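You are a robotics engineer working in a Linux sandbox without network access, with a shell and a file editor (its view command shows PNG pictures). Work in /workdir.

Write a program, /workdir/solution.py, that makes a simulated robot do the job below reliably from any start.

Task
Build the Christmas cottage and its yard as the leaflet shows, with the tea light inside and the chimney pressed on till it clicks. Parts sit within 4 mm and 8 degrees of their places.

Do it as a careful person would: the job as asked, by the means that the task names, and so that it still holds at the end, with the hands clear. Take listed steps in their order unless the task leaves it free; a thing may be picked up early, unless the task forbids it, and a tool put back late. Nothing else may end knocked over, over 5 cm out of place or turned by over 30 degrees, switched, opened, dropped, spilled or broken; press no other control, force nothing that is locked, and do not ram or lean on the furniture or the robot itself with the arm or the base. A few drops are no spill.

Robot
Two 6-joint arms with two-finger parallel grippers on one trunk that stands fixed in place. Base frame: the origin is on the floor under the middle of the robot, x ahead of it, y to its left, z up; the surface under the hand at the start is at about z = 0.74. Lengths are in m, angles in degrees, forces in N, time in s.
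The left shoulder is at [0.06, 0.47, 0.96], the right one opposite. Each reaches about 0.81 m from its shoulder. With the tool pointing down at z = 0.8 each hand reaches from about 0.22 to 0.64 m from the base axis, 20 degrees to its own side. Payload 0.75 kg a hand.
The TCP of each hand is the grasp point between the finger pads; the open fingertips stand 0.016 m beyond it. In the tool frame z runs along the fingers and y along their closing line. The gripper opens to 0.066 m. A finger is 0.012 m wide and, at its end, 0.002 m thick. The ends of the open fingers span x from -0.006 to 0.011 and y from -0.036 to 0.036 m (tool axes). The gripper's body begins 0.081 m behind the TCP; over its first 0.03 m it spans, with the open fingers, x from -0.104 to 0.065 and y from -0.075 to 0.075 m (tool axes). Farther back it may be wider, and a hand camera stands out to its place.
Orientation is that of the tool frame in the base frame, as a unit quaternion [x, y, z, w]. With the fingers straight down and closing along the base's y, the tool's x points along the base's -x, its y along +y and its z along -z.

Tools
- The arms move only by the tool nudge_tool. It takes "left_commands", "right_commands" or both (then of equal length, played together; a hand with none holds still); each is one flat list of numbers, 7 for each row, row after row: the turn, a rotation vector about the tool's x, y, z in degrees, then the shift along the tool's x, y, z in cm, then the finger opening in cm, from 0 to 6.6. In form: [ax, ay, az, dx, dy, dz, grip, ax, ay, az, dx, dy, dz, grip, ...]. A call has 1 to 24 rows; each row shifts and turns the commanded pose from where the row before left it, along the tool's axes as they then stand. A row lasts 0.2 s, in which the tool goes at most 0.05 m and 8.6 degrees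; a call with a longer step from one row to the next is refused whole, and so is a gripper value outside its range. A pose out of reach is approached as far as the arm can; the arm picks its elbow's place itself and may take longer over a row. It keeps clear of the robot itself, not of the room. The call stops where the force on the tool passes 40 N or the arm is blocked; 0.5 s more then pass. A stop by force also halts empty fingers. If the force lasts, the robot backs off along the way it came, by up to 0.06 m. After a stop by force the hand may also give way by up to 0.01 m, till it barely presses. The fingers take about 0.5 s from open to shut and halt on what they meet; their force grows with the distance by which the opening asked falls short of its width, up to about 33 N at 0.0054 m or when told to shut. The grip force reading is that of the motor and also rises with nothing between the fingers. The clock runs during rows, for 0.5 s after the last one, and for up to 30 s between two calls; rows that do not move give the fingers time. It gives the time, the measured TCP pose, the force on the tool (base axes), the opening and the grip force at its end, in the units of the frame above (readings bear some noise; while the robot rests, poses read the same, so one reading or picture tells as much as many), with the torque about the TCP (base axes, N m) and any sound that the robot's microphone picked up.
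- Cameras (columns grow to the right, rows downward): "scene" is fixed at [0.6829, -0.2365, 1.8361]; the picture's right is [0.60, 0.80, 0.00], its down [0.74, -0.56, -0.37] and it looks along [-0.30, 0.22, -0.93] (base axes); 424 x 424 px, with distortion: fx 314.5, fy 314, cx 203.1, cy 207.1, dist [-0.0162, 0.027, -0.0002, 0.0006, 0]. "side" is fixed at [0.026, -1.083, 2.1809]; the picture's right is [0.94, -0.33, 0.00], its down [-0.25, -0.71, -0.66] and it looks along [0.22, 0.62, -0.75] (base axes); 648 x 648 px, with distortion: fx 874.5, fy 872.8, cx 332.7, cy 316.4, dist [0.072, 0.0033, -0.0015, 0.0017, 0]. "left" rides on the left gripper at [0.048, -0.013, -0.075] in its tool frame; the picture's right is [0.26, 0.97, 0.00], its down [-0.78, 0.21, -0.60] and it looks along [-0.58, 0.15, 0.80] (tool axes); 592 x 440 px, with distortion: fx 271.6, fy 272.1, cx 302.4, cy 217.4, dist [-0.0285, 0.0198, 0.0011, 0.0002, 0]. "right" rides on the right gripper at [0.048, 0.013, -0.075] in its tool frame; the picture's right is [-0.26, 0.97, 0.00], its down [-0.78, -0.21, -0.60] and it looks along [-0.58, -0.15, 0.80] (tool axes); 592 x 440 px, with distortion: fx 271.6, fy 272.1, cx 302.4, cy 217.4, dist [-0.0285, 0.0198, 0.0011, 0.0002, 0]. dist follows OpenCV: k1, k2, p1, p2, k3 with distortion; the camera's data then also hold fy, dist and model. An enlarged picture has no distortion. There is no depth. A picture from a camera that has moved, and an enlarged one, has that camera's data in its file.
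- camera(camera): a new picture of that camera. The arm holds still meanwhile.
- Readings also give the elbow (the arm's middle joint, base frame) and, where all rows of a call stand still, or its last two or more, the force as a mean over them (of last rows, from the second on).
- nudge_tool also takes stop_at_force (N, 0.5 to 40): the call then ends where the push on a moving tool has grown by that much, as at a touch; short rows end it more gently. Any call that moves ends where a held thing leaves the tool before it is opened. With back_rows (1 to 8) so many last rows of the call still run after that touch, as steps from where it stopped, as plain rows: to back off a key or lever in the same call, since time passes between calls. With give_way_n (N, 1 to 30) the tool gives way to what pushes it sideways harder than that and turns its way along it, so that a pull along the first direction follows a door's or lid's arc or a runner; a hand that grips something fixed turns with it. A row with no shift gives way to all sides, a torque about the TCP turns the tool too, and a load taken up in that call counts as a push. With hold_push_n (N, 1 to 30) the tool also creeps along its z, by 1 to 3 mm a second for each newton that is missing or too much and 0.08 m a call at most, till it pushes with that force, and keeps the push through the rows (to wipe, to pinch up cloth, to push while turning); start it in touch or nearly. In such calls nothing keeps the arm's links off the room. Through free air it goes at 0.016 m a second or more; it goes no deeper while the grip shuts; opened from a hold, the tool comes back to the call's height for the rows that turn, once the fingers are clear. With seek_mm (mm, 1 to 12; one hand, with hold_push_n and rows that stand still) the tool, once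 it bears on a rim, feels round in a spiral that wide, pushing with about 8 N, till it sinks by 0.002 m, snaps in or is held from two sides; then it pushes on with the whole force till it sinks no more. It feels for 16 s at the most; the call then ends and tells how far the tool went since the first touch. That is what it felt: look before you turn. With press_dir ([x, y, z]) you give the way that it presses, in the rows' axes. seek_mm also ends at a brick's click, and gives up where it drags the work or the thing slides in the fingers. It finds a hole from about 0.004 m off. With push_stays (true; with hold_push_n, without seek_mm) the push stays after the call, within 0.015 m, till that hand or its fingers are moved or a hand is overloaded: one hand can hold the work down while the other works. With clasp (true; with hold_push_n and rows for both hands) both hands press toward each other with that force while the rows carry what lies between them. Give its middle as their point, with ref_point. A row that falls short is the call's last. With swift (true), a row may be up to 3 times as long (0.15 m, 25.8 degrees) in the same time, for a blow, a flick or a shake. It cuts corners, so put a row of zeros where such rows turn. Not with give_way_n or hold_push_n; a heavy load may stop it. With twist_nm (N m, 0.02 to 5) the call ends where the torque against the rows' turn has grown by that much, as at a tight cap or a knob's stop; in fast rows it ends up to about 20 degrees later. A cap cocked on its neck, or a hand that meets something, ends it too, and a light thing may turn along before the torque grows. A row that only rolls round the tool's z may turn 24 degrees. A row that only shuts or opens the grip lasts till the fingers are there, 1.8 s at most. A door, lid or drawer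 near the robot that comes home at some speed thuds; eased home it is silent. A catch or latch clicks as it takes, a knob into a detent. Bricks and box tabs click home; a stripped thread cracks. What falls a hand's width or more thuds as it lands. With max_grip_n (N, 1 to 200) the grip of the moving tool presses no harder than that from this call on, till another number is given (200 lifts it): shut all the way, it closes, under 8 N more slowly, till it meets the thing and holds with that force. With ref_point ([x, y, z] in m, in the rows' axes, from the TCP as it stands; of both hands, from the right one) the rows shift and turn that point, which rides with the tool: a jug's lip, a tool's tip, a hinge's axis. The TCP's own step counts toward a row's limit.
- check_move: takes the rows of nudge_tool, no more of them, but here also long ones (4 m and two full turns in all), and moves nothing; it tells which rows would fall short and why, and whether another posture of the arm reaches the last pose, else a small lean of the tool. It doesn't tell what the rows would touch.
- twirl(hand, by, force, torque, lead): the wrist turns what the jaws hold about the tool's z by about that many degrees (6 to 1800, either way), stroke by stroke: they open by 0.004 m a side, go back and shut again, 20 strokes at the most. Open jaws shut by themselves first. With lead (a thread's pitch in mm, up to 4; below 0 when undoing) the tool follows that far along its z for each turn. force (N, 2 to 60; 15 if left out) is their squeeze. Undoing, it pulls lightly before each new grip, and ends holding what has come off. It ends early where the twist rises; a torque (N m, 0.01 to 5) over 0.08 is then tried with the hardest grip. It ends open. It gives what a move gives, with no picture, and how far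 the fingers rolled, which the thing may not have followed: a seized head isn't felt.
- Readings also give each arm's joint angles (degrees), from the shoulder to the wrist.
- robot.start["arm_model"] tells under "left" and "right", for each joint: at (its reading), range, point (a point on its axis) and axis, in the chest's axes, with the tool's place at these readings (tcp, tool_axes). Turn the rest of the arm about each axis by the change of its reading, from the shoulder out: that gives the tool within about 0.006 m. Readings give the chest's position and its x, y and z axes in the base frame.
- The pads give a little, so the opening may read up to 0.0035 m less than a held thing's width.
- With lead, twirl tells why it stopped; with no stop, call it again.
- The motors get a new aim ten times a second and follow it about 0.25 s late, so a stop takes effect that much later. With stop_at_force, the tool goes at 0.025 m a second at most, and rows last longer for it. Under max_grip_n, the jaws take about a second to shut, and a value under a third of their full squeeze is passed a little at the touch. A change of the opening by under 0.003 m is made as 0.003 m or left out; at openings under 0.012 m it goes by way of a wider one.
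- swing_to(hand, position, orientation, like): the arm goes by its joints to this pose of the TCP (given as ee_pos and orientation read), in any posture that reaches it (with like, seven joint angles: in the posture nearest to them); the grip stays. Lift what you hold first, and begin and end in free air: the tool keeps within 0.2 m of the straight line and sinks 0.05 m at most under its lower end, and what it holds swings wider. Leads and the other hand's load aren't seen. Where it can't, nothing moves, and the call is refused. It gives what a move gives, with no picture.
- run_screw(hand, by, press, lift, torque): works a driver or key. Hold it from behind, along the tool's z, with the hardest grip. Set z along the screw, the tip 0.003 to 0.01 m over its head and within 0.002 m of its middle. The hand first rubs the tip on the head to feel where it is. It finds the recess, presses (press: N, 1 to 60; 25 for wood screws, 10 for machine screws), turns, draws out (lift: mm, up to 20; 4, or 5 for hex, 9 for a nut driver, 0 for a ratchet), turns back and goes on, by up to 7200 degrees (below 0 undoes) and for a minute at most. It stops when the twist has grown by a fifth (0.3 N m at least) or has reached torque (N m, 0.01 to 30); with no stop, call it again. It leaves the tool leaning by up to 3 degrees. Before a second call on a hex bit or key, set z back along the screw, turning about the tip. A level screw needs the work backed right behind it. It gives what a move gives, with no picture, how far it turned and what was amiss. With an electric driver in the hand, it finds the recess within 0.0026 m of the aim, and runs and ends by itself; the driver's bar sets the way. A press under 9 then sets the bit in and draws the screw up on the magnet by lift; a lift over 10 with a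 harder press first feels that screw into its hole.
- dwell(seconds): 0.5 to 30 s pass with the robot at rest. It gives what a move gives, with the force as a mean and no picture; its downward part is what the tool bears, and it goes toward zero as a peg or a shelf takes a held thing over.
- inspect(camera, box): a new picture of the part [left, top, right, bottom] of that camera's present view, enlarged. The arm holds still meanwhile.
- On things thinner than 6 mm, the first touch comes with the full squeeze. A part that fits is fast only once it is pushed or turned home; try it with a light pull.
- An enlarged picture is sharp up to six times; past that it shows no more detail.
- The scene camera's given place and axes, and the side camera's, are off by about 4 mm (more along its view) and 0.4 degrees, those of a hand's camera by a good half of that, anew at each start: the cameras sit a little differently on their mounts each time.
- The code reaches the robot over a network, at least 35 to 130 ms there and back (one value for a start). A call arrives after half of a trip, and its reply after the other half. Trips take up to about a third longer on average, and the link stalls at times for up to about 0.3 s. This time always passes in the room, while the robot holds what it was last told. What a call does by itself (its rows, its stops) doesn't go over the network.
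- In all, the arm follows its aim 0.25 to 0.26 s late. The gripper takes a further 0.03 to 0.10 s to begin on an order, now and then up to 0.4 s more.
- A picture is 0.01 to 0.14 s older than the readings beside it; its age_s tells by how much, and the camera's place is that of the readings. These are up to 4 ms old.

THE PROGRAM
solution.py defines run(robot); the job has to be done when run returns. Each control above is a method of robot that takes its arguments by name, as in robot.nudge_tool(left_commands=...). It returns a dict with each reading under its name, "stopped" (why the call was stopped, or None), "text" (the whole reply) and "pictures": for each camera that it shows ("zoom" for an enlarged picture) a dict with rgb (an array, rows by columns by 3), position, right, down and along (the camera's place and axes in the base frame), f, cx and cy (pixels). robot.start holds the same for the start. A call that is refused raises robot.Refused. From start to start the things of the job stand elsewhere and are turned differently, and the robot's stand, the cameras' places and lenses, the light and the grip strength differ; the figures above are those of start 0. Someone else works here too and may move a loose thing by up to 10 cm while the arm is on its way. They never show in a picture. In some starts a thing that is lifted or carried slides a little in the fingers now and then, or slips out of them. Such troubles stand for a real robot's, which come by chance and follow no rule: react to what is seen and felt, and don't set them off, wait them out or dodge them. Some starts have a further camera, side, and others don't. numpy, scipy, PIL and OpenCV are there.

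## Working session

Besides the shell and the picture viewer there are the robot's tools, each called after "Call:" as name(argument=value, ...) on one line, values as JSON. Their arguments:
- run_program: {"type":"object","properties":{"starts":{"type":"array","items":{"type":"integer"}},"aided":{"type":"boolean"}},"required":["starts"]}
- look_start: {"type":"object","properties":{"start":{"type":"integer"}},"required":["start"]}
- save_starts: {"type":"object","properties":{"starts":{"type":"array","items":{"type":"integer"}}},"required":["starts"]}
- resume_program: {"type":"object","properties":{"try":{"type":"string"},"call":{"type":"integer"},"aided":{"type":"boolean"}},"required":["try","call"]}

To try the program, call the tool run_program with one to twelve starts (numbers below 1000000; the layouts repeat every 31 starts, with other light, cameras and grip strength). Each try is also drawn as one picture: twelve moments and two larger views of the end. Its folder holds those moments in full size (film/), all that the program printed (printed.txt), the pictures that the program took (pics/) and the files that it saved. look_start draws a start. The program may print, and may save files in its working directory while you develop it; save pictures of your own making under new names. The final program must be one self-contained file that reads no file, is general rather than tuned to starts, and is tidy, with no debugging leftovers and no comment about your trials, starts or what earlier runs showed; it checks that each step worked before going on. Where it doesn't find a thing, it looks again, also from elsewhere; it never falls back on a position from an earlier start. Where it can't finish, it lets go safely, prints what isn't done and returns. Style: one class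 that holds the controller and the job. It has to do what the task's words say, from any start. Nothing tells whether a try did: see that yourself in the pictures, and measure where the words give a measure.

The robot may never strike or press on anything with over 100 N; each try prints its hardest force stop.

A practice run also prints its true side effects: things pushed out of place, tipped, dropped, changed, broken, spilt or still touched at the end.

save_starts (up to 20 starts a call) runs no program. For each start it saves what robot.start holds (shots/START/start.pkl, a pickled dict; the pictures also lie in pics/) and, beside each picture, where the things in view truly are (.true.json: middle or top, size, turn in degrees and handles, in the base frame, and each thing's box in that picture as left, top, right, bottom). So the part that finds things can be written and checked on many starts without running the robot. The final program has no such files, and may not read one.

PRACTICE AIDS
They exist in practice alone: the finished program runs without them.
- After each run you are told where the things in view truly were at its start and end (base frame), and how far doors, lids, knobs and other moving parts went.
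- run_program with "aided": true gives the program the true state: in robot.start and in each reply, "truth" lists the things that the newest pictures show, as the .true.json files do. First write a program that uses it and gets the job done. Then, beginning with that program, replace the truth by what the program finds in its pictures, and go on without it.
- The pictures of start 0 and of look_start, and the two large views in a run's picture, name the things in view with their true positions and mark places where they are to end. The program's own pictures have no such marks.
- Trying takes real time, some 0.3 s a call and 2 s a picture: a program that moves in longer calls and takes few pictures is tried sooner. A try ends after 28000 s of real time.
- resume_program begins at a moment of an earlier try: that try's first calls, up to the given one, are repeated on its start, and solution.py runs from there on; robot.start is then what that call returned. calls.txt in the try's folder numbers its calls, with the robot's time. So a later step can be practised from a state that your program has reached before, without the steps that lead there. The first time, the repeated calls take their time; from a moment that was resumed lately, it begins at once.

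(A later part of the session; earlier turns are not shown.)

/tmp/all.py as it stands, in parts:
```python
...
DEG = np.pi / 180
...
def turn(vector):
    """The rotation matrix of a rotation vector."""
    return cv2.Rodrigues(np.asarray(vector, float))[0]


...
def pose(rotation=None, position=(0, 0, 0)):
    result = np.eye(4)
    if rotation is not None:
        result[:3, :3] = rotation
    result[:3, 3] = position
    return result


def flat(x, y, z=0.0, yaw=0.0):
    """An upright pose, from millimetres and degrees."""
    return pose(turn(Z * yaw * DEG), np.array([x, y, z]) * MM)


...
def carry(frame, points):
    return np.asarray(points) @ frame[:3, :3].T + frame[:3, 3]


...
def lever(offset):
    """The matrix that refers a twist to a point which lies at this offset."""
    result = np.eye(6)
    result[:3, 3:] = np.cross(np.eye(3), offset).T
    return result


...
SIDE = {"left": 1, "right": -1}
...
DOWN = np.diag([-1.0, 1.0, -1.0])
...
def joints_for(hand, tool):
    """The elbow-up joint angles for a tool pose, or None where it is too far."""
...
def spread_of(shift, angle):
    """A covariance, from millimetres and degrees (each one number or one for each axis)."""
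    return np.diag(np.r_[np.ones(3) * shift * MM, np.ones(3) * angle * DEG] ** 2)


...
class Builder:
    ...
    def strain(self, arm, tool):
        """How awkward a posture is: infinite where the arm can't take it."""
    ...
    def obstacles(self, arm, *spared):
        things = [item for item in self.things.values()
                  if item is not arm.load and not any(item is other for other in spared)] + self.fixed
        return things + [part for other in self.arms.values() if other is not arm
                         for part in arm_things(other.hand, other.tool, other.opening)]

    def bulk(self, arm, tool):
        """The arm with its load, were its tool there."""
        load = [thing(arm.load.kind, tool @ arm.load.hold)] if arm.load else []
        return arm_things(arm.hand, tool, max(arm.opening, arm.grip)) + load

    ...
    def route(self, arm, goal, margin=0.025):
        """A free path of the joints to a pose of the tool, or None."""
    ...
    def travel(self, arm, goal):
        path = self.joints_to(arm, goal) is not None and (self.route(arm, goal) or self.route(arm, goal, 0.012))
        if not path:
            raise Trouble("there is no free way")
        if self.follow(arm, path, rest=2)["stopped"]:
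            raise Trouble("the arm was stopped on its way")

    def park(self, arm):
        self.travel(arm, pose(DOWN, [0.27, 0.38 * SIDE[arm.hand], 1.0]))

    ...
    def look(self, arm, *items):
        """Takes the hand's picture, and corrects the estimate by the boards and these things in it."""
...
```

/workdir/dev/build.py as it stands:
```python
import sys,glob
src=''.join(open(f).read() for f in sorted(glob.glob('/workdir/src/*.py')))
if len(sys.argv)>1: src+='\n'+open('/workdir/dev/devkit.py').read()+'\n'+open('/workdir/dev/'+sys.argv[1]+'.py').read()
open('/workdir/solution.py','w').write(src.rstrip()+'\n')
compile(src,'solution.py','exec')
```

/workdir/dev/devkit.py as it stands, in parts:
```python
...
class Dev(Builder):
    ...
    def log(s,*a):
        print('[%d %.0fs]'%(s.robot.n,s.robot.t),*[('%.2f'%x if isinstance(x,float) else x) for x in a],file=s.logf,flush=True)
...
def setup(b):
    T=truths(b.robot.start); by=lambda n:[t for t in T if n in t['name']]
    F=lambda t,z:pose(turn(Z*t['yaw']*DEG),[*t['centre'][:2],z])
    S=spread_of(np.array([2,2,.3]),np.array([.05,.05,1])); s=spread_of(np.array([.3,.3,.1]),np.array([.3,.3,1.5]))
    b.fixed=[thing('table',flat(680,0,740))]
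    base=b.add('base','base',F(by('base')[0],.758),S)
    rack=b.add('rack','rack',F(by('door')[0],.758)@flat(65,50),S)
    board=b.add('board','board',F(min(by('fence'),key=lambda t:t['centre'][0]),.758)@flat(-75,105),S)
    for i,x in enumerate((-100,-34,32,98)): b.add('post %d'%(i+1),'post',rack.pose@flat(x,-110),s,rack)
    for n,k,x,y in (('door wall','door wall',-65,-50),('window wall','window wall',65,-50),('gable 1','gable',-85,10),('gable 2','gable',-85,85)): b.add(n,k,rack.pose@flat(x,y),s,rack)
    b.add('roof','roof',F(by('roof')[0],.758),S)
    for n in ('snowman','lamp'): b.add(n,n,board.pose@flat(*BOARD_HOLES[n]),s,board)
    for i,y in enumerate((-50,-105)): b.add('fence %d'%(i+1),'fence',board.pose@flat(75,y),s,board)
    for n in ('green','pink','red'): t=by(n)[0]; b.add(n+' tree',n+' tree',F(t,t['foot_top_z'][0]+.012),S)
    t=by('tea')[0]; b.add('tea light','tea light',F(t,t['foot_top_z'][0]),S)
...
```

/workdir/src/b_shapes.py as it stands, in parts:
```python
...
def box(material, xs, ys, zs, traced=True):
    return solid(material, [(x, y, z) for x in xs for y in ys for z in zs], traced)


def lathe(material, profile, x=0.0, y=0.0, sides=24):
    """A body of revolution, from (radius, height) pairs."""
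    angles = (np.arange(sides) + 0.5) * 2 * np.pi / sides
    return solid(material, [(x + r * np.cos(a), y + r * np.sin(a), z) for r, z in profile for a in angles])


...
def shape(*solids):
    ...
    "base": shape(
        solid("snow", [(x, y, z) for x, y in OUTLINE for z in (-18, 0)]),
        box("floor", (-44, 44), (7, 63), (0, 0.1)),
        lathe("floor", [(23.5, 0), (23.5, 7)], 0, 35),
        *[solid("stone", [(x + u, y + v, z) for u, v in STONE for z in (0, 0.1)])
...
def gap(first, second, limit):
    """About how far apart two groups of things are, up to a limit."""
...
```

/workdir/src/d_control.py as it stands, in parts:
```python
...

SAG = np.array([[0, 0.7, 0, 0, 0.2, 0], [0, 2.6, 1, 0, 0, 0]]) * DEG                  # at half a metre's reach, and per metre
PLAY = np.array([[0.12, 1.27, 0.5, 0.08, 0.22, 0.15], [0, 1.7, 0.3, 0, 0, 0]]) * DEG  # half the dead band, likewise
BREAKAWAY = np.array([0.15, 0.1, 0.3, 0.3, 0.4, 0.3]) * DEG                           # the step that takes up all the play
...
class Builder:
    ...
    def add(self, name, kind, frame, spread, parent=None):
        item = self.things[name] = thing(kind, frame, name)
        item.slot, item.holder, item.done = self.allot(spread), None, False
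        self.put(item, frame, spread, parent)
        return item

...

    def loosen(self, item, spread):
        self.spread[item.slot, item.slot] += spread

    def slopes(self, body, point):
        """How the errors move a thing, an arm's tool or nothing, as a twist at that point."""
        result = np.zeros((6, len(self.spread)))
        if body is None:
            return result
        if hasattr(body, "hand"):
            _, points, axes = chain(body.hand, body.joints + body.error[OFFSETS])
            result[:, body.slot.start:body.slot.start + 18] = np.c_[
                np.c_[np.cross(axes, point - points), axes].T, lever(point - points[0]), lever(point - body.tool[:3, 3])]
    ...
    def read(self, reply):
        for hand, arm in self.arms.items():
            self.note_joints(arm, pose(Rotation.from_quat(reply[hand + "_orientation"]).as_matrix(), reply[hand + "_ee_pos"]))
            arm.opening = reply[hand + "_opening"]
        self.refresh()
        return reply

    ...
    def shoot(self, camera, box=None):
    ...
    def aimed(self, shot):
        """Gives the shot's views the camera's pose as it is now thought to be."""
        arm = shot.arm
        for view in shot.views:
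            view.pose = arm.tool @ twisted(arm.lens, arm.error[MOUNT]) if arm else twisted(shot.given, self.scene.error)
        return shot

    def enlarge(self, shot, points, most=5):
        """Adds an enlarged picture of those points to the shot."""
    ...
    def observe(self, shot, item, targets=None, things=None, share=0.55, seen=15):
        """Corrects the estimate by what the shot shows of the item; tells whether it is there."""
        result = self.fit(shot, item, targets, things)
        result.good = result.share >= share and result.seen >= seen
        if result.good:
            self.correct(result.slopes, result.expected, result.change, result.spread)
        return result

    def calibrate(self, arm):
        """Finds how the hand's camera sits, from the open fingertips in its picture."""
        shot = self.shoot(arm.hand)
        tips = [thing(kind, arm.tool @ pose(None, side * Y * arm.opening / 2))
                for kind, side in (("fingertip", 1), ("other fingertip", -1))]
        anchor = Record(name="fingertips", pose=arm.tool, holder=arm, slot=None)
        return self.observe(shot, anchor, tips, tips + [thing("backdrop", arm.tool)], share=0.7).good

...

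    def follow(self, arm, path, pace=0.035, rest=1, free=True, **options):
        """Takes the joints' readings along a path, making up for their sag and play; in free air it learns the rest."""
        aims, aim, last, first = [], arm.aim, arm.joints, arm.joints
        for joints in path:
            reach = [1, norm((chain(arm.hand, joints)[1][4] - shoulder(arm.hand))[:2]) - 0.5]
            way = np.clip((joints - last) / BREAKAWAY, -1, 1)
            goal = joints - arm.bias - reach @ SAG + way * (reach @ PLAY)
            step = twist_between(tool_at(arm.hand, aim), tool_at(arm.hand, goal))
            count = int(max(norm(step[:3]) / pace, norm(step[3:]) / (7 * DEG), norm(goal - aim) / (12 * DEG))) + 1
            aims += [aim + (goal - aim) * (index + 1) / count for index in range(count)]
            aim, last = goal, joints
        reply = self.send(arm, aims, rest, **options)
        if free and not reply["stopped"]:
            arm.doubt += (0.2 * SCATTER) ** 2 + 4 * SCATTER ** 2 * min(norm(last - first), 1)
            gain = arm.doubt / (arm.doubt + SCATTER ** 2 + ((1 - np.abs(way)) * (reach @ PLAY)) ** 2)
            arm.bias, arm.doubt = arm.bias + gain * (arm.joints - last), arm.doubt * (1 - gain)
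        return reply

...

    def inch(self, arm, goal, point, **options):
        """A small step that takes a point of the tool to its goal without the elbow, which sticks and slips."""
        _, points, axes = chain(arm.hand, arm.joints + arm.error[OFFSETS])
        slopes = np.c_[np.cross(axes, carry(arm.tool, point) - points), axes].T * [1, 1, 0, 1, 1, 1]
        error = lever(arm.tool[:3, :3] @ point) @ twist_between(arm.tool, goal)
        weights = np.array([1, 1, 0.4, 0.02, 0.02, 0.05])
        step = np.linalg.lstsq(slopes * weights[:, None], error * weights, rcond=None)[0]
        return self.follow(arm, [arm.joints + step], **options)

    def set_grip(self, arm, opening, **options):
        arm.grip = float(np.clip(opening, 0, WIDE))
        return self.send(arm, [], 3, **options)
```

View /workdir/v/a.png

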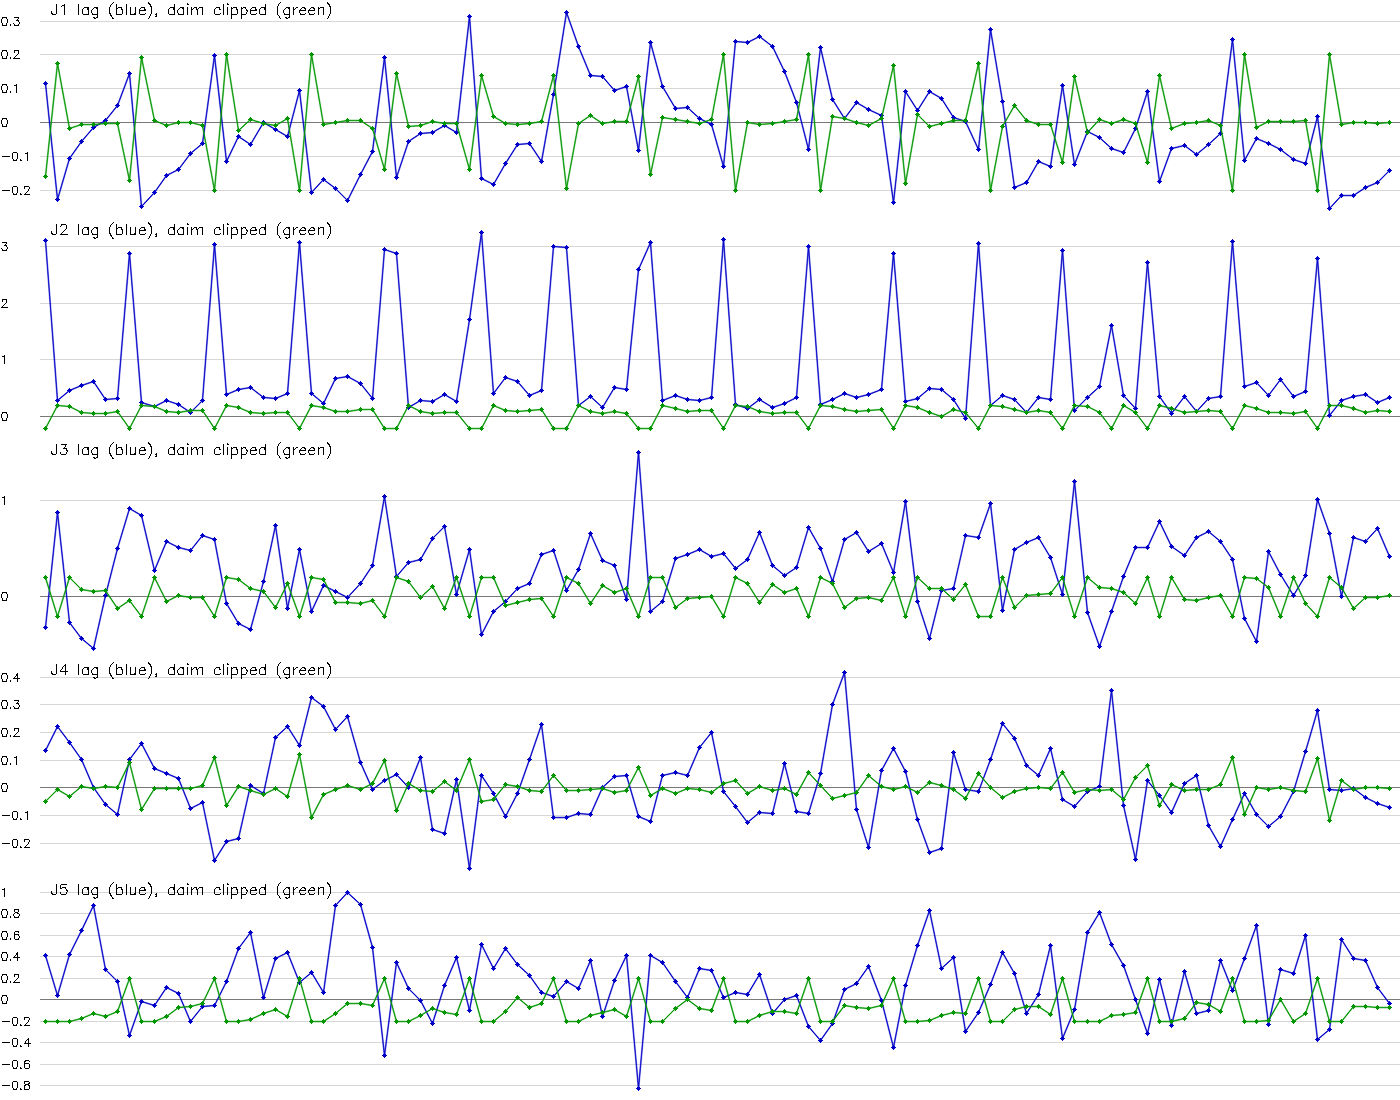

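```bash
cd /workdir && grep "see#" runs/009_start0/log.txt | grep " base " | tail -14 | cut -c1-110
python - <<'E'
s=open('src/d_control.py').read()
s=s.replace('[[0, 0.7, 0, 0, 0.2, 0], [0, 2.6, 1, 0, 0, 0]]','[[0, 1.45, 0.45, 0, 0.1, 0], [0, 2, 1, 0, 0, 0]]').replace('[[0.12, 1.27, 0.5, 0.08, 0.22, 0.15], [0, 1.7, 0.3, 0, 0, 0]]','[[0.16, 1.25, 0.4, 0.04, 0.15, 0.12], [0, 1.5, 0.3, 0, 0, 0]]')
a=s.index('    def inch(self'); b=s.index('    def set_grip(self'); s=s[:a]+s[b:]
s=s.replace('''    def loosen(self, item, spread):
        self.spread[item.slot, item.slot] += spread
''','''    def loosen(self, item, spread):
        """Allows for a move of the item, and with it of all that stands on it."""
        slopes = np.zeros((len(self.spread), 6))
        for other in self.things.values():
            carrier = other
            while carrier and carrier is not item:
                carrier = carrier.parent
            if carrier:
                slopes[other.slot] = lever(other.pose[:3, 3] - item.pose[:3, 3])
        self.spread += slopes @ spread @ slopes.T
''')
s=s.replace('''    def follow(self''','''    def swing(self, arm, goal):
        """Takes the arm through free air to a pose, after which the robot's command is exactly known."""
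        joints = joints_for(arm.hand, goal)
        self.read(self.robot.swing_to(hand=arm.hand, position=goal[:3, 3].tolist(), like=np.insert(joints / DEG, 2, 0).tolist(),
                                      orientation=Rotation.from_matrix(goal[:3, :3]).as_quat().tolist()))
        arm.aim, arm.command, arm.bias = joints, goal, np.zeros(6)

    def follow(self''')
open('src/d_control.py','w').write(s)
s=open('src/b_shapes.py').read()
s=s.replace('for z in (-18, 0)]),\n        box("floor"','for z in (-20, 0)]),\n        box("floor"').replace('lathe("floor", [(23.5, 0), (23.5, 7)], 0, 35)','lathe("brass", [(23.5, 0), (23.5, 5)], 0, 35)')
open('src/b_shapes.py','w').write(s)
s=open('dev/devkit.py').read()
s=s.replace("F(by('base')[0],.758)","F(by('base')[0],.760)")
open('dev/devkit.py','w').write(s)
E
cat > dev/exp9.py <<'E'
def eye(b,arm,target,dist,elev,az):
    "tool pose whose camera looks at target (a bit above image centre) from there"
    d=np.array([np.cos(az*DEG)*np.cos(elev*DEG),np.sin(az*DEG)*np.cos(elev*DEG),-np.sin(elev*DEG)])
    R=turn(Z*az*DEG)@turn(-Y*(90-elev-22)*DEG)@DOWN
    return pose(R,target-d*dist-R@arm.lens[:3,3])
def body(b):
    setup(b); L,R=b.arms['left'],b.arms['right']; T=b.things; out=[]
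    for a in (L,R): b.calibrate(a); b.swing(a,pose(DOWN,[0.27,0.38*SIDE[a.hand],1.0])); b.look(a)
    b.add('chimney','chimney',flat(290,-355,740),spread_of(10,5))
    def close(a,name,azs,elev=35,dist=0.22):
        it=T[name]; mid=carry(it.pose,it.shape.middle); n=0
        for az in azs:
            for el,di in ((elev,dist),(elev+10,dist),(elev+10,dist+.05),(elev+20,dist+.03)):
                G=eye(b,a,mid,di,el,az)
                if b.strain(a,G)<np.inf and gap(b.bulk(a,G),b.obstacles(a),0.02)>=0.02 and G[1,3]<0.46 and b.route(a,G): break
            else: continue
            b.travel(a,G); shot=b.shoot(a.hand)
            for k in ('rack','board','base'): b.observe(shot,T[k],seen=40)
            b.enlarge(shot,carry(it.pose,it.shape.skin*1.2),6)
            out.append((name,it.pose.copy(),b.aimed(shot).views)); n+=1
        b.log(name,n)
    close(L,'post 4',(-30,60),50,0.17); close(L,'door wall',(12,)); close(L,'window wall',(12,)); close(L,'gable 1',(0,)); close(L,'gable 2',(0,)); close(L,'roof',(6,-84,-45),30,0.27)
    b.park(L)
    for n,az in (('fence 1',(0,)),('fence 2',(0,90)),('snowman',(0,80)),('lamp',(20,90)),('green tree',(20,80)),('pink tree',(30,70)),('red tree',(90,130)),('tea light',(70,)),('chimney',(90,130))): close(R,n,az)
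    b.park(R); pickle.dump(out,open('o.pkl','wb'))
E
python dev/build.py exp9
```

```text
[210 272s]   see#107 l base OK 1.00/168 sur 0.4 [ 0.26 -0.36  0.28  0.    0.04 -0.08] sd [0.41 0.3  0.6  0.2  
[213 274s]   see#110 l base OK 0.99/170 sur 0.4 [-0.17  0.29 -0.01  0.03  0.04  0.04] sd [0.34 0.26 0.48 0.18 
[218 279s]   see#113 l base NO 0.16/136 sur 0.7 [-0.59 -0.02 -0.6  -0.02  0.08  0.04] sd [0.85 0.59 0.81 0.25 
[222 283s]   see#116 l base NO 0.13/149 sur 0.2 [-0.02 -0.3   0.04 -0.02  0.04 -0.02] sd [0.92 0.61 0.87 0.29 
[226 290s]   see#120 l base NO 0.19/58 sur 0.3 [ 0.21  0.05 -0.1   0.02  0.02  0.05] sd [1.08 0.64 1.25 0.3  0
[237 305s]   see#124 l base NO 0.15/184 sur 1.4 [-2.27  0.15 -1.33  0.01  0.35  0.04] sd [0.87 0.56 1.25 0.32 
[240 306s]   see#126 l base NO 0.21/184 sur 1.9 [-3.02 -0.45 -1.83 -0.03  0.43 -0.07] sd [0.83 0.59 1.18 0.34 
[245 312s]   see#128 l base NO 0.21/165 sur 1.8 [-2.13  0.03 -2.05  0.03  0.34 -0.09] sd [0.93 0.6  0.99 0.37 
[249 315s]   see#130 l base NO 0.22/178 sur 1.9 [-2.65 -0.01 -2.15  0.02  0.43 -0.05] sd [0.83 0.49 1.09 0.35 
[253 324s]   see#133 l base NO 0.43/35 sur 0.1 [ 0.11  0.04 -0.    0.    0.02  0.02] sd [1.65 0.75 1.24 0.2  0
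[264 339s]   see#137 l base NO 0.18/167 sur 0.8 [ 0.9   0.39 -0.87  0.06 -0.11  0.06] sd [0.54 1.24 1.06 0.34 
[267 341s]   see#139 l base NO 0.20/159 sur 2.3 [-4.12 -0.28 -0.87 -0.03  0.46  0.  ] sd [0.49 0.81 1.25 0.34 
[276 351s]   see#141 l base NO 0.08/201 sur 1.6 [-1.78  0.96 -1.47  0.06  0.21  0.06] sd [0.59 0.86 1.15 0.37 
[280 355s]   see#143 l base NO 0.14/226 sur 0.6 [-0.79 -0.17  0.49 -0.09  0.07  0.06] sd [0.36 0.8  1.07 0.3  
```

Call:
run_program(starts=[0], aided=true)

```text
start 0: the program ran to its end; ended at 148 s after 88 calls; force stops 0; side effects: none; picture: runs/013_start0/film.png
truly, at the start (base frame, m): snowy yard base middle [0.517, 0.042, 0.752], turned 83.0 degrees; grooved corner post middle [0.345, 0.439, 0.785], turned -78.0 degrees; grooved corner post middle [0.359, 0.375, 0.785], turned -78.0 degrees; grooved corner post middle [0.372, 0.31, 0.785], turned -78.0 degrees; grooved corner post middle [0.386, 0.246, 0.785], turned -78.0 degrees; door wall middle [0.411, 0.417, 0.793], turned -78.0 degrees; window wall middle [0.438, 0.29, 0.793], turned -78.0 degrees; gable wall middle [0.466, 0.449, 0.812], turned -78.0 degrees; gable wall middle [0.539, 0.465, 0.812], turned -78.0 degrees; battery tea light middle [0.337, -0.191, 0.776], turned 23.0 degrees; cottage roof middle [0.572, 0.305, 0.794], turned 96.0 degrees; picket fence middle [0.353, -0.359, 0.77], turned -94.0 degrees; picket fence middle [0.408, -0.362, 0.77], turned -94.0 degrees; green brush tree middle [0.564, -0.208, 0.804], turned -94.0 degrees; pink brush tree middle [0.621, -0.221, 0.78], turned 84.0 degrees; red brush tree middle [0.328, -0.433, 0.788], turned 95.0 degrees
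truly, at the end (base frame, m): snowy yard base middle [0.517, 0.042, 0.752], turned 83.0 degrees; grooved corner post middle [0.345, 0.439, 0.785], turned -78.0 degrees; grooved corner post middle [0.359, 0.375, 0.785], turned -78.0 degrees; grooved corner post middle [0.372, 0.31, 0.785], turned -78.0 degrees; grooved corner post middle [0.386, 0.246, 0.785], turned -78.0 degrees; door wall middle [0.411, 0.417, 0.793], turned -78.0 degrees; window wall middle [0.438, 0.29, 0.793], turned -78.0 degrees; gable wall middle [0.466, 0.449, 0.812], turned -78.0 degrees; gable wall middle [0.539, 0.465, 0.812], turned -78.0 degrees; battery tea light middle [0.337, -0.191, 0.776], turned 23.0 degrees; cottage roof middle [0.572, 0.305, 0.794], turned 96.0 degrees; picket fence middle [0.353, -0.359, 0.77], turned -94.0 degrees; picket fence middle [0.408, -0.362, 0.77], turned -94.0 degrees; green brush tree middle [0.564, -0.208, 0.804], turned -94.0 degrees; pink brush tree middle [0.621, -0.221, 0.78], turned 84.0 degrees; red brush tree middle [0.328, -0.433, 0.788], turned 95.0 degrees
```

```bash
cd /workdir && wc -l src/*.py dev/*.py && ls runs
```

```text
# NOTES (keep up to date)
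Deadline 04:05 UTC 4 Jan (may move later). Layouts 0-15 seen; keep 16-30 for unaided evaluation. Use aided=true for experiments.
  141 src/a_geom.py
  183 src/b_shapes.py
  200 src/c_vision.py
  307 src/d_control.py
  107 src/e_plan.py
   68 src/f_handle.py
   10 dev/an1.py
    6 dev/an2.py
    5 dev/build.py
   24 dev/cam.py
   72 dev/devkit.py
    8 dev/dv.py
   29 dev/exp1.py
    9 dev/exp2.py
   30 dev/exp3.py
   29 dev/exp4.py
   12 dev/exp5.py
   42 dev/exp6.py
   20 dev/exp7.py
   21 dev/exp8.py
   25 dev/exp9.py
   44 dev/fitfinger.py
   55 dev/kin.py
   24 dev/lag.py
   25 dev/lay.py
   17 dev/leaf.py
   17 dev/m1.py
   19 dev/m2.py
   16 dev/m3.py
   30 dev/m4.py
   25 dev/m5.py
   21 dev/m6.py
    9 dev/m7.py
   18 dev/plot.py
   11 dev/scene0.py
   10 dev/util.py
 1689 total
002_start0
003_start0
004_start0
005_start0
006_start0
007_start0
008_start0
009_start0
010_start0
011_start0
012_start2
013_start0
```

```bash
cd /workdir && cat src/a_geom.py src/b_shapes.py
```

```text
"""Builds the Christmas cottage kit with two arms."""
from types import SimpleNamespace as Record

import cv2
import numpy as np
from scipy import linalg, ndimage
from scipy.spatial import ConvexHull
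from scipy.spatial.transform import Rotation

MM = 0.001
DEG = np.pi / 180
X, Y, Z = np.eye(3)


# ---------------------------------------------------------------- poses

def turn(vector):
    """The rotation matrix of a rotation vector."""
    return cv2.Rodrigues(np.asarray(vector, float))[0]


def turn_of(matrix):
    """The rotation vector of a rotation matrix."""
    return Rotation.from_matrix(matrix).as_rotvec()


def pose(rotation=None, position=(0, 0, 0)):
    result = np.eye(4)
    if rotation is not None:
        result[:3, :3] = rotation
    result[:3, 3] = position
    return result


def flat(x, y, z=0.0, yaw=0.0):
    """An upright pose, from millimetres and degrees."""
    return pose(turn(Z * yaw * DEG), np.array([x, y, z]) * MM)


def inverse(frame):
    return pose(frame[:3, :3].T, -frame[:3, :3].T @ frame[:3, 3])


def carry(frame, points):
    return np.asarray(points) @ frame[:3, :3].T + frame[:3, 3]


def shifted(frame, by):
    return pose(frame[:3, :3], frame[:3, 3] + by)


def twisted(frame, twist):
    """The frame shifted by twist[:3] and turned about its own origin by twist[3:]."""
    return pose(turn(twist[3:]) @ frame[:3, :3], frame[:3, 3] + twist[:3])


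def twist_between(first, second):
    return np.r_[second[:3, 3] - first[:3, 3], turn_of(second[:3, :3] @ first[:3, :3].T)]


def norm(vector):
    return np.linalg.norm(vector, axis=-1)


def unit(vector):
    return vector / (norm(vector)[..., None] + 1e-12)


def tip_over(first, second):
    """The shortest rotation that takes one direction into another."""
    axis = np.cross(first, second)
    return turn(unit(axis) * np.arctan2(norm(axis), first @ second))


def lever(offset):
    """The matrix that refers a twist to a point which lies at this offset."""
    result = np.eye(6)
    result[:3, 3:] = np.cross(np.eye(3), offset).T
    return result


def both(rotation):
    """The matrix that turns both halves of a twist."""
    return np.kron(np.eye(2), rotation)


def between(first, second, share):
    return twisted(first, share * twist_between(first, second))


def yaw_of(frame):
    return np.arctan2(frame[1, 0], frame[0, 0])


# ---------------------------------------------------------------- the arms' kinematics

SIDE = {"left": 1, "right": -1}
UPPER_ARM = np.array([0.05955, 0, 0.3])
FOREARM, HAND = 0.3, 0.1997
JOINT_LOW = np.array([-175, -104, 2, -175, -105, -175]) * DEG
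JOINT_HIGH = np.array([175, 70, 178, 175, 126, 175]) * DEG
DOWN = np.diag([-1.0, 1.0, -1.0])


def shoulder(hand):
    return np.array([0.06, 0.47 * SIDE[hand], 0.96])


def chain(hand, joints):
    """The tool's pose, and each joint's point and axis."""
    upward = -SIDE[hand] * Z
    rotation, position, points, axes = np.eye(3), shoulder(hand), [], []
    for angle, axis, link in zip(joints, (upward, Y, Y, upward, Y, upward),
                                 (0 * Z, UPPER_ARM, FOREARM * Z, 0 * Z, 0 * Z, HAND * Z)):
        points.append(position)
        axes.append(rotation @ axis)
        rotation = rotation @ turn(axis * angle)
        position = position + rotation @ link
    return pose(rotation, position), np.array(points), np.array(axes)


def tool_at(hand, joints):
    return chain(hand, joints)[0]


def joints_for(hand, tool):
    """The elbow-up joint angles for a tool pose, or None where it is too far."""
    sign, upper = -SIDE[hand], norm(UPPER_ARM)
    wrist = tool[:3, 3] - HAND * tool[:3, 2] - shoulder(hand)
    cosine = (wrist @ wrist - upper ** 2 - FOREARM ** 2) / (2 * upper * FOREARM)
    if abs(cosine) > 1:
        return None
    bend, crank = np.arccos(cosine), np.arctan2(UPPER_ARM[0], UPPER_ARM[2])
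    waist = np.arctan2(wrist[1], wrist[0])
    lift = (np.arctan2(norm(wrist[:2]), wrist[2]) - crank
            - np.arctan2(FOREARM * np.sin(bend), upper + FOREARM * cosine))
    rest = (turn(Z * waist) @ turn(Y * (lift + bend + crank))).T @ tool[:3, :3]
    return np.array([sign * waist, lift, bend + crank, sign * np.arctan2(rest[1, 2], rest[0, 2]),
                     np.arccos(np.clip(rest[2, 2], -1, 1)), sign * np.arctan2(rest[2, 1], -rest[2, 0])])


# ---------------------------------------------------------------- shapes, in millimetres

COLOURS = {
    "hand": (50, 50, 52), "table": (105, 126, 108), "board": (166, 144, 112), "snow": (218, 218, 214),
    "floor": (206, 176, 124), "stone": (170, 165, 155), "hole": (36, 32, 30), "brass": (190, 155, 75),
    "walnut": (104, 68, 54), "pane": (196, 160, 84), "door": (135, 42, 36), "slate": (88, 108, 100),
    "pine": (182, 150, 104), "wax": (216, 210, 194), "flame": (210, 165, 70), "brick": (160, 68, 54),
    "iron": (54, 54, 58), "tip": (50, 50, 52), "green": (70, 98, 76), "pink": (192, 124, 124), "red": (146, 58, 58),
}
MATERIAL = {name: index for index, name in enumerate(COLOURS)}
PALETTE = np.array(list(COLOURS.values()), float)


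def solid(material, corners, traced=True):
    """A convex body: its bounding planes, and points along its edges if these are to be traced."""
    corners = np.asarray(corners, float) * MM
    hull = ConvexHull(corners)
    _, first, face = np.unique(np.round(hull.equations, 6) + 0.0, axis=0, return_index=True, return_inverse=True)
    planes, marks = hull.equations[first], []
    for index, triangle in enumerate(hull.simplices):
        for corner, other in enumerate(hull.neighbors[index]):
            if other > index and face[other] != face[index]:
                start, end = corners[np.delete(triangle, corner)]
                length = norm(end - start)
                count = int(np.ceil(length / (1.5 * MM)))
                marks += [np.r_[start + (end - start) * (step + 0.5) / count, (end - start) / length,
                                planes[face[index], :3], planes[face[other], :3], length / count,
                                MATERIAL[material]] for step in range(count)]
    low, high = corners.min(0), corners.max(0)
    return Record(material=MATERIAL[material], planes=planes, corners=corners[hull.vertices], low=low, high=high,
                  middle=(low + high) / 2, radius=norm(corners - (low + high) / 2).max(), marks=np.array(marks),
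                  traced=traced)


def box(material, xs, ys, zs, traced=True):
    return solid(material, [(x, y, z) for x in xs for y in ys for z in zs], traced)


def lathe(material, profile, x=0.0, y=0.0, sides=24):
    """A body of revolution, from (radius, height) pairs."""
    angles = (np.arange(sides) + 0.5) * 2 * np.pi / sides
    return solid(material, [(x + r * np.cos(a), y + r * np.sin(a), z) for r, z in profile for a in angles])


def ball(material, radius, height):
    return lathe(material, [(radius * np.cos(a), height + radius * np.sin(a)) for a in np.arange(-80, 81, 16) * DEG])


def peg(radius, x=0.0, material="pine"):
    return lathe(material, [(radius - 1, -12), (radius, -11), (radius, 0)], x, sides=16)


def bore(radius, x, y, depth=-1.2):
    return lathe("hole", [(radius, depth - 0.1), (radius, depth)], x, y, sides=16)


def shape(*solids):
    marks = np.vstack([body.marks for body in solids if body.traced] or [np.zeros((0, 14))])
    skin = np.vstack([body.marks[:, :3] for body in solids] + [body.corners for body in solids])
    skin = skin[np.unique(np.round(skin / (3 * MM)), axis=0, return_index=True)[1]]
    middle = (skin.min(0) + skin.max(0)) / 2
    return Record(solids=solids, points=marks[:, 0:3], along=marks[:, 3:6], faces=(marks[:, 6:9], marks[:, 9:12]),
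                  length=marks[:, 12], material=marks[:, 13].astype(int),
                  lot=np.arange(len(marks)) * 0.6180339887 % 1, skin=skin, middle=middle,
                  radius=norm(skin - middle).max(), middles=np.array([body.middle for body in solids]),
                  radii=np.array([body.radius for body in solids]))


def pane(x, z, width, height):
    return box("pane", (x - width / 2, x + width / 2), (-2.2, 2.2), (z - height / 2, z + height / 2))


def tree(colour, radius, height):
    return shape(peg(3.5), lathe("pine", [(11, 0), (11, 14)]), lathe(colour, [(radius, 14), (1.5, height)]))


SOCKETS = [(-53, -2), (53, -2), (53, 72), (-53, 72)]
YARD_HOLES = {"green tree": (-103, 62), "pink tree": (-100, -20), "red tree": (103, 55),
              "snowman": (92, -35), "lamp": (-35, -48)}
BOARD_HOLES = {"green tree": (-90, 95), "pink tree": (-5, 95), "red tree": (80, 95),
               "snowman": (-15, 5), "lamp": (-90, 0)}
OUTLINE = [(sx * x, sy * y) for x, y in ((130, 94), (122, 102)) for sx in (-1, 1) for sy in (-1, 1)]
STONE = [(10.3 * np.sin(a), -8 * np.cos(a)) for a in np.arange(7) * 2 * np.pi / 7]

FINGER = np.array([(x, y, z) for xs, ys, z in (((-3, 10), (-0.5, 2.5), 17.5), ((-19, 24), (2, 21), -32),
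                                               ((-26, 33), (3, 29), -58), ((-22, 28), (3, 29), -90))
                   for x in xs for y in ys])
FINGERTIP = np.array([(-1.2, 0, 17.2), (8.8, 0, 17.2), (-1.2, 1.4, 17.2), (8.8, 1.4, 17.2),
                      (-17.3, 4.2, -30), (22.3, 4.2, -30), (-17.3, 19.8, -30), (18.75, 19.8, -30)])


def fingertip(side):
    body = solid("tip", FINGERTIP * [1, side, 1])
    body.marks = body.marks[body.marks[:, 2] > -24 * MM]
    return shape(body)


SHAPES = {
    "finger": shape(solid("hand", FINGER, False)),
    "other finger": shape(solid("hand", FINGER * [1, -1, 1], False)),
    "fingertip": fingertip(1), "other fingertip": fingertip(-1),
    "palm": shape(box("hand", (-28, 30), (-76, 76), (-135, -81), False),
                  box("hand", (-106, -28), (-25, 25), (-165, -88), False),
                  box("hand", (-35, 35), (-36, 36), (-240, -135), False)),
    "lens": shape(box("hand", (30, 67), (-29, 29), (-102, -68), False)),
    "forearm": shape(box("hand", (-32, 32), (-32, 32), (-330, 30), False)),
    "backdrop": shape(box("table", (-900, 900), (-900, 900), (200, 220), False)),
    "table": shape(box("table", (-450, 450), (-700, 700), (-200, 0), False)),
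    "base": shape(
        solid("snow", [(x, y, z) for x, y in OUTLINE for z in (-20, 0)]),
        box("floor", (-44, 44), (7, 63), (0, 0.1)),
        lathe("brass", [(23.5, 0), (23.5, 5)], 0, 35),
        *[solid("stone", [(x + u, y + v, z) for u, v in STONE for z in (0, 0.1)])
          for x, y in ((2, -20), (-2, -42), (2, -64), (-2, -86))],
        *[box("hole", (x - 5.2, x + 5.2), (y - 5.2, y + 5.2), (0, 0.1)) for x, y in SOCKETS],
        *[bore(3.8, x, y, 0.1) for x, y in YARD_HOLES.values()],
        *[bore(3.4, x, -86, 0.1) for x in (-86, -30, 30, 86)]),
    "rack": shape(box("board", (-135, 135), (-140, 140), (-18, 0)),
                  *[box("hole", (x - 5.2, x + 5.2), (-115.2, -104.8), (0, 0.1)) for x in (-100, -34, 32, 98)]),
    "board": shape(box("board", (-135, 135), (-140, 140), (-18, 0)),
                   *[bore(3.8, x, y, 0.1) for x, y in BOARD_HOLES.values()],
                   *[bore(3.4, x, y, 0.1) for x in (47, 103) for y in (-50, -105)]),
    "post": shape(box("walnut", (-9, 9), (-9, 9), (0, 70)), box("walnut", (-4.9, 4.9), (-4.9, 4.9), (-15, 0))),
    "gable": shape(solid("snow", [(x, y, z) for x, z in ((-32, 0), (32, 0), (32, 80), (0, 108), (-32, 80))
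                                  for y in (-2, 2)]), pane(0, 42, 18, 24), pane(0, 82, 12, 14)),
    "window wall": shape(box("snow", (-48, 48), (-2, 2), (0, 70)), *[pane(x, 40, 16, 22) for x in (-27, 0, 27)]),
    "door wall": shape(box("snow", (-48, 48), (-2, 2), (0, 70)), *[pane(x, 40, 16, 22) for x in (-27, 27)],
                       box("door", (-11, 11), (-3, 3), (2, 48))),
    "roof": shape(*[solid("slate", [(x, s * y, z) for x in (-70, 70) for y, z in ((58.5, 0), (60.5, 2.3), (0, 50), (0, 47))])
                    for s in (-1, 1)],
                  box("walnut", (-70, 70), (-7, 7), (46, 60)), lathe("pine", [(3.5, 60), (3.5, 71), (2.5, 72)], sides=16)),
    "chimney": shape(lathe("brick", [(9, 0), (9, 28)]), lathe("snow", [(10.5, 28), (10.5, 33)])),
    "tea light": shape(lathe("wax", [(19, 0), (19, 18)]), lathe("flame", [(2, 18), (3.8, 24), (3, 30), (0.6, 36)], sides=12)),
    "green tree": tree("green", 21, 105), "red tree": tree("red", 19, 85), "pink tree": tree("pink", 17, 68),
    "snowman": shape(peg(3.5), ball("snow", 16, 15), ball("snow", 11.5, 38), lathe("iron", [(11, 47), (11, 49)]),
                     lathe("iron", [(7.5, 49), (7.5, 60)])),
    "lamp": shape(peg(3.5, material="iron"), lathe("iron", [(8, 0), (7, 12), (3, 16)]), lathe("iron", [(2.7, 16), (2.7, 62)], sides=12),
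                  lathe("flame", [(5, 62), (7.5, 76)]), lathe("iron", [(9.5, 76), (9.5, 78), (1, 85)])),
    "fence": shape(*[box("pine", (x - 4.5, x + 4.5), (-4.5, 4.5), (0, 36)) for x in (-28, 28)],
                   *[box("pine", (x - 3.5, x + 3.5), (-3, 3), (2, 30)) for x in (-14, 0, 14)],
                   *[box("pine", (-36, 36), (-1.5, 1.5), (z - 2, z + 2)) for z in (9, 22)],
                   peg(3, -28), peg(3, 28)),
}


def thing(kind, frame, name=None):
    return Record(kind=kind, name=name or kind, shape=SHAPES[kind], pose=frame)


def fingers(tool, opening):
    return [thing("finger", tool @ pose(None, Y * opening / 2)),
            thing("other finger", tool @ pose(None, -Y * opening / 2))]


def arm_things(hand, tool, opening):
    """The fingers, the palm, the forearm and the camera of an arm whose tool is there."""
    wrist = tool[:3, 3] - HAND * tool[:3, 2]
    joints = joints_for(hand, tool)
    elbow = shoulder(hand) if joints is None else chain(hand, joints)[1][2]
    return fingers(tool, opening) + [thing("palm", tool), thing("forearm", pose(tip_over(Z, unit(wrist - elbow)), wrist)),
                                     thing("lens", tool)]


def gap(first, second, limit):
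    """About how far apart two groups of things are, up to a limit."""
    for one in first:
        for other in second:
            if (norm(carry(one.pose, one.shape.middle) - carry(other.pose, other.shape.middle))
                    > one.shape.radius + other.shape.radius + limit):
                continue
            for hull, probe in ((one, other), (other, one)):
                points = carry(inverse(hull.pose) @ probe.pose, probe.shape.skin)
                low, high = points.min(0), points.max(0)
                for body in hull.shape.solids:
                    if np.all(low < body.high + limit) and np.all(high > body.low - limit):
                        near = points[np.all((points < body.high + limit) & (points > body.low - limit), 1)]
                        if len(near):
                            limit = min(limit, (near @ body.planes[:, :3].T + body.planes[:, 3]).max(1).min())
                            if limit <= 0:
                                return limit
    return limit
```

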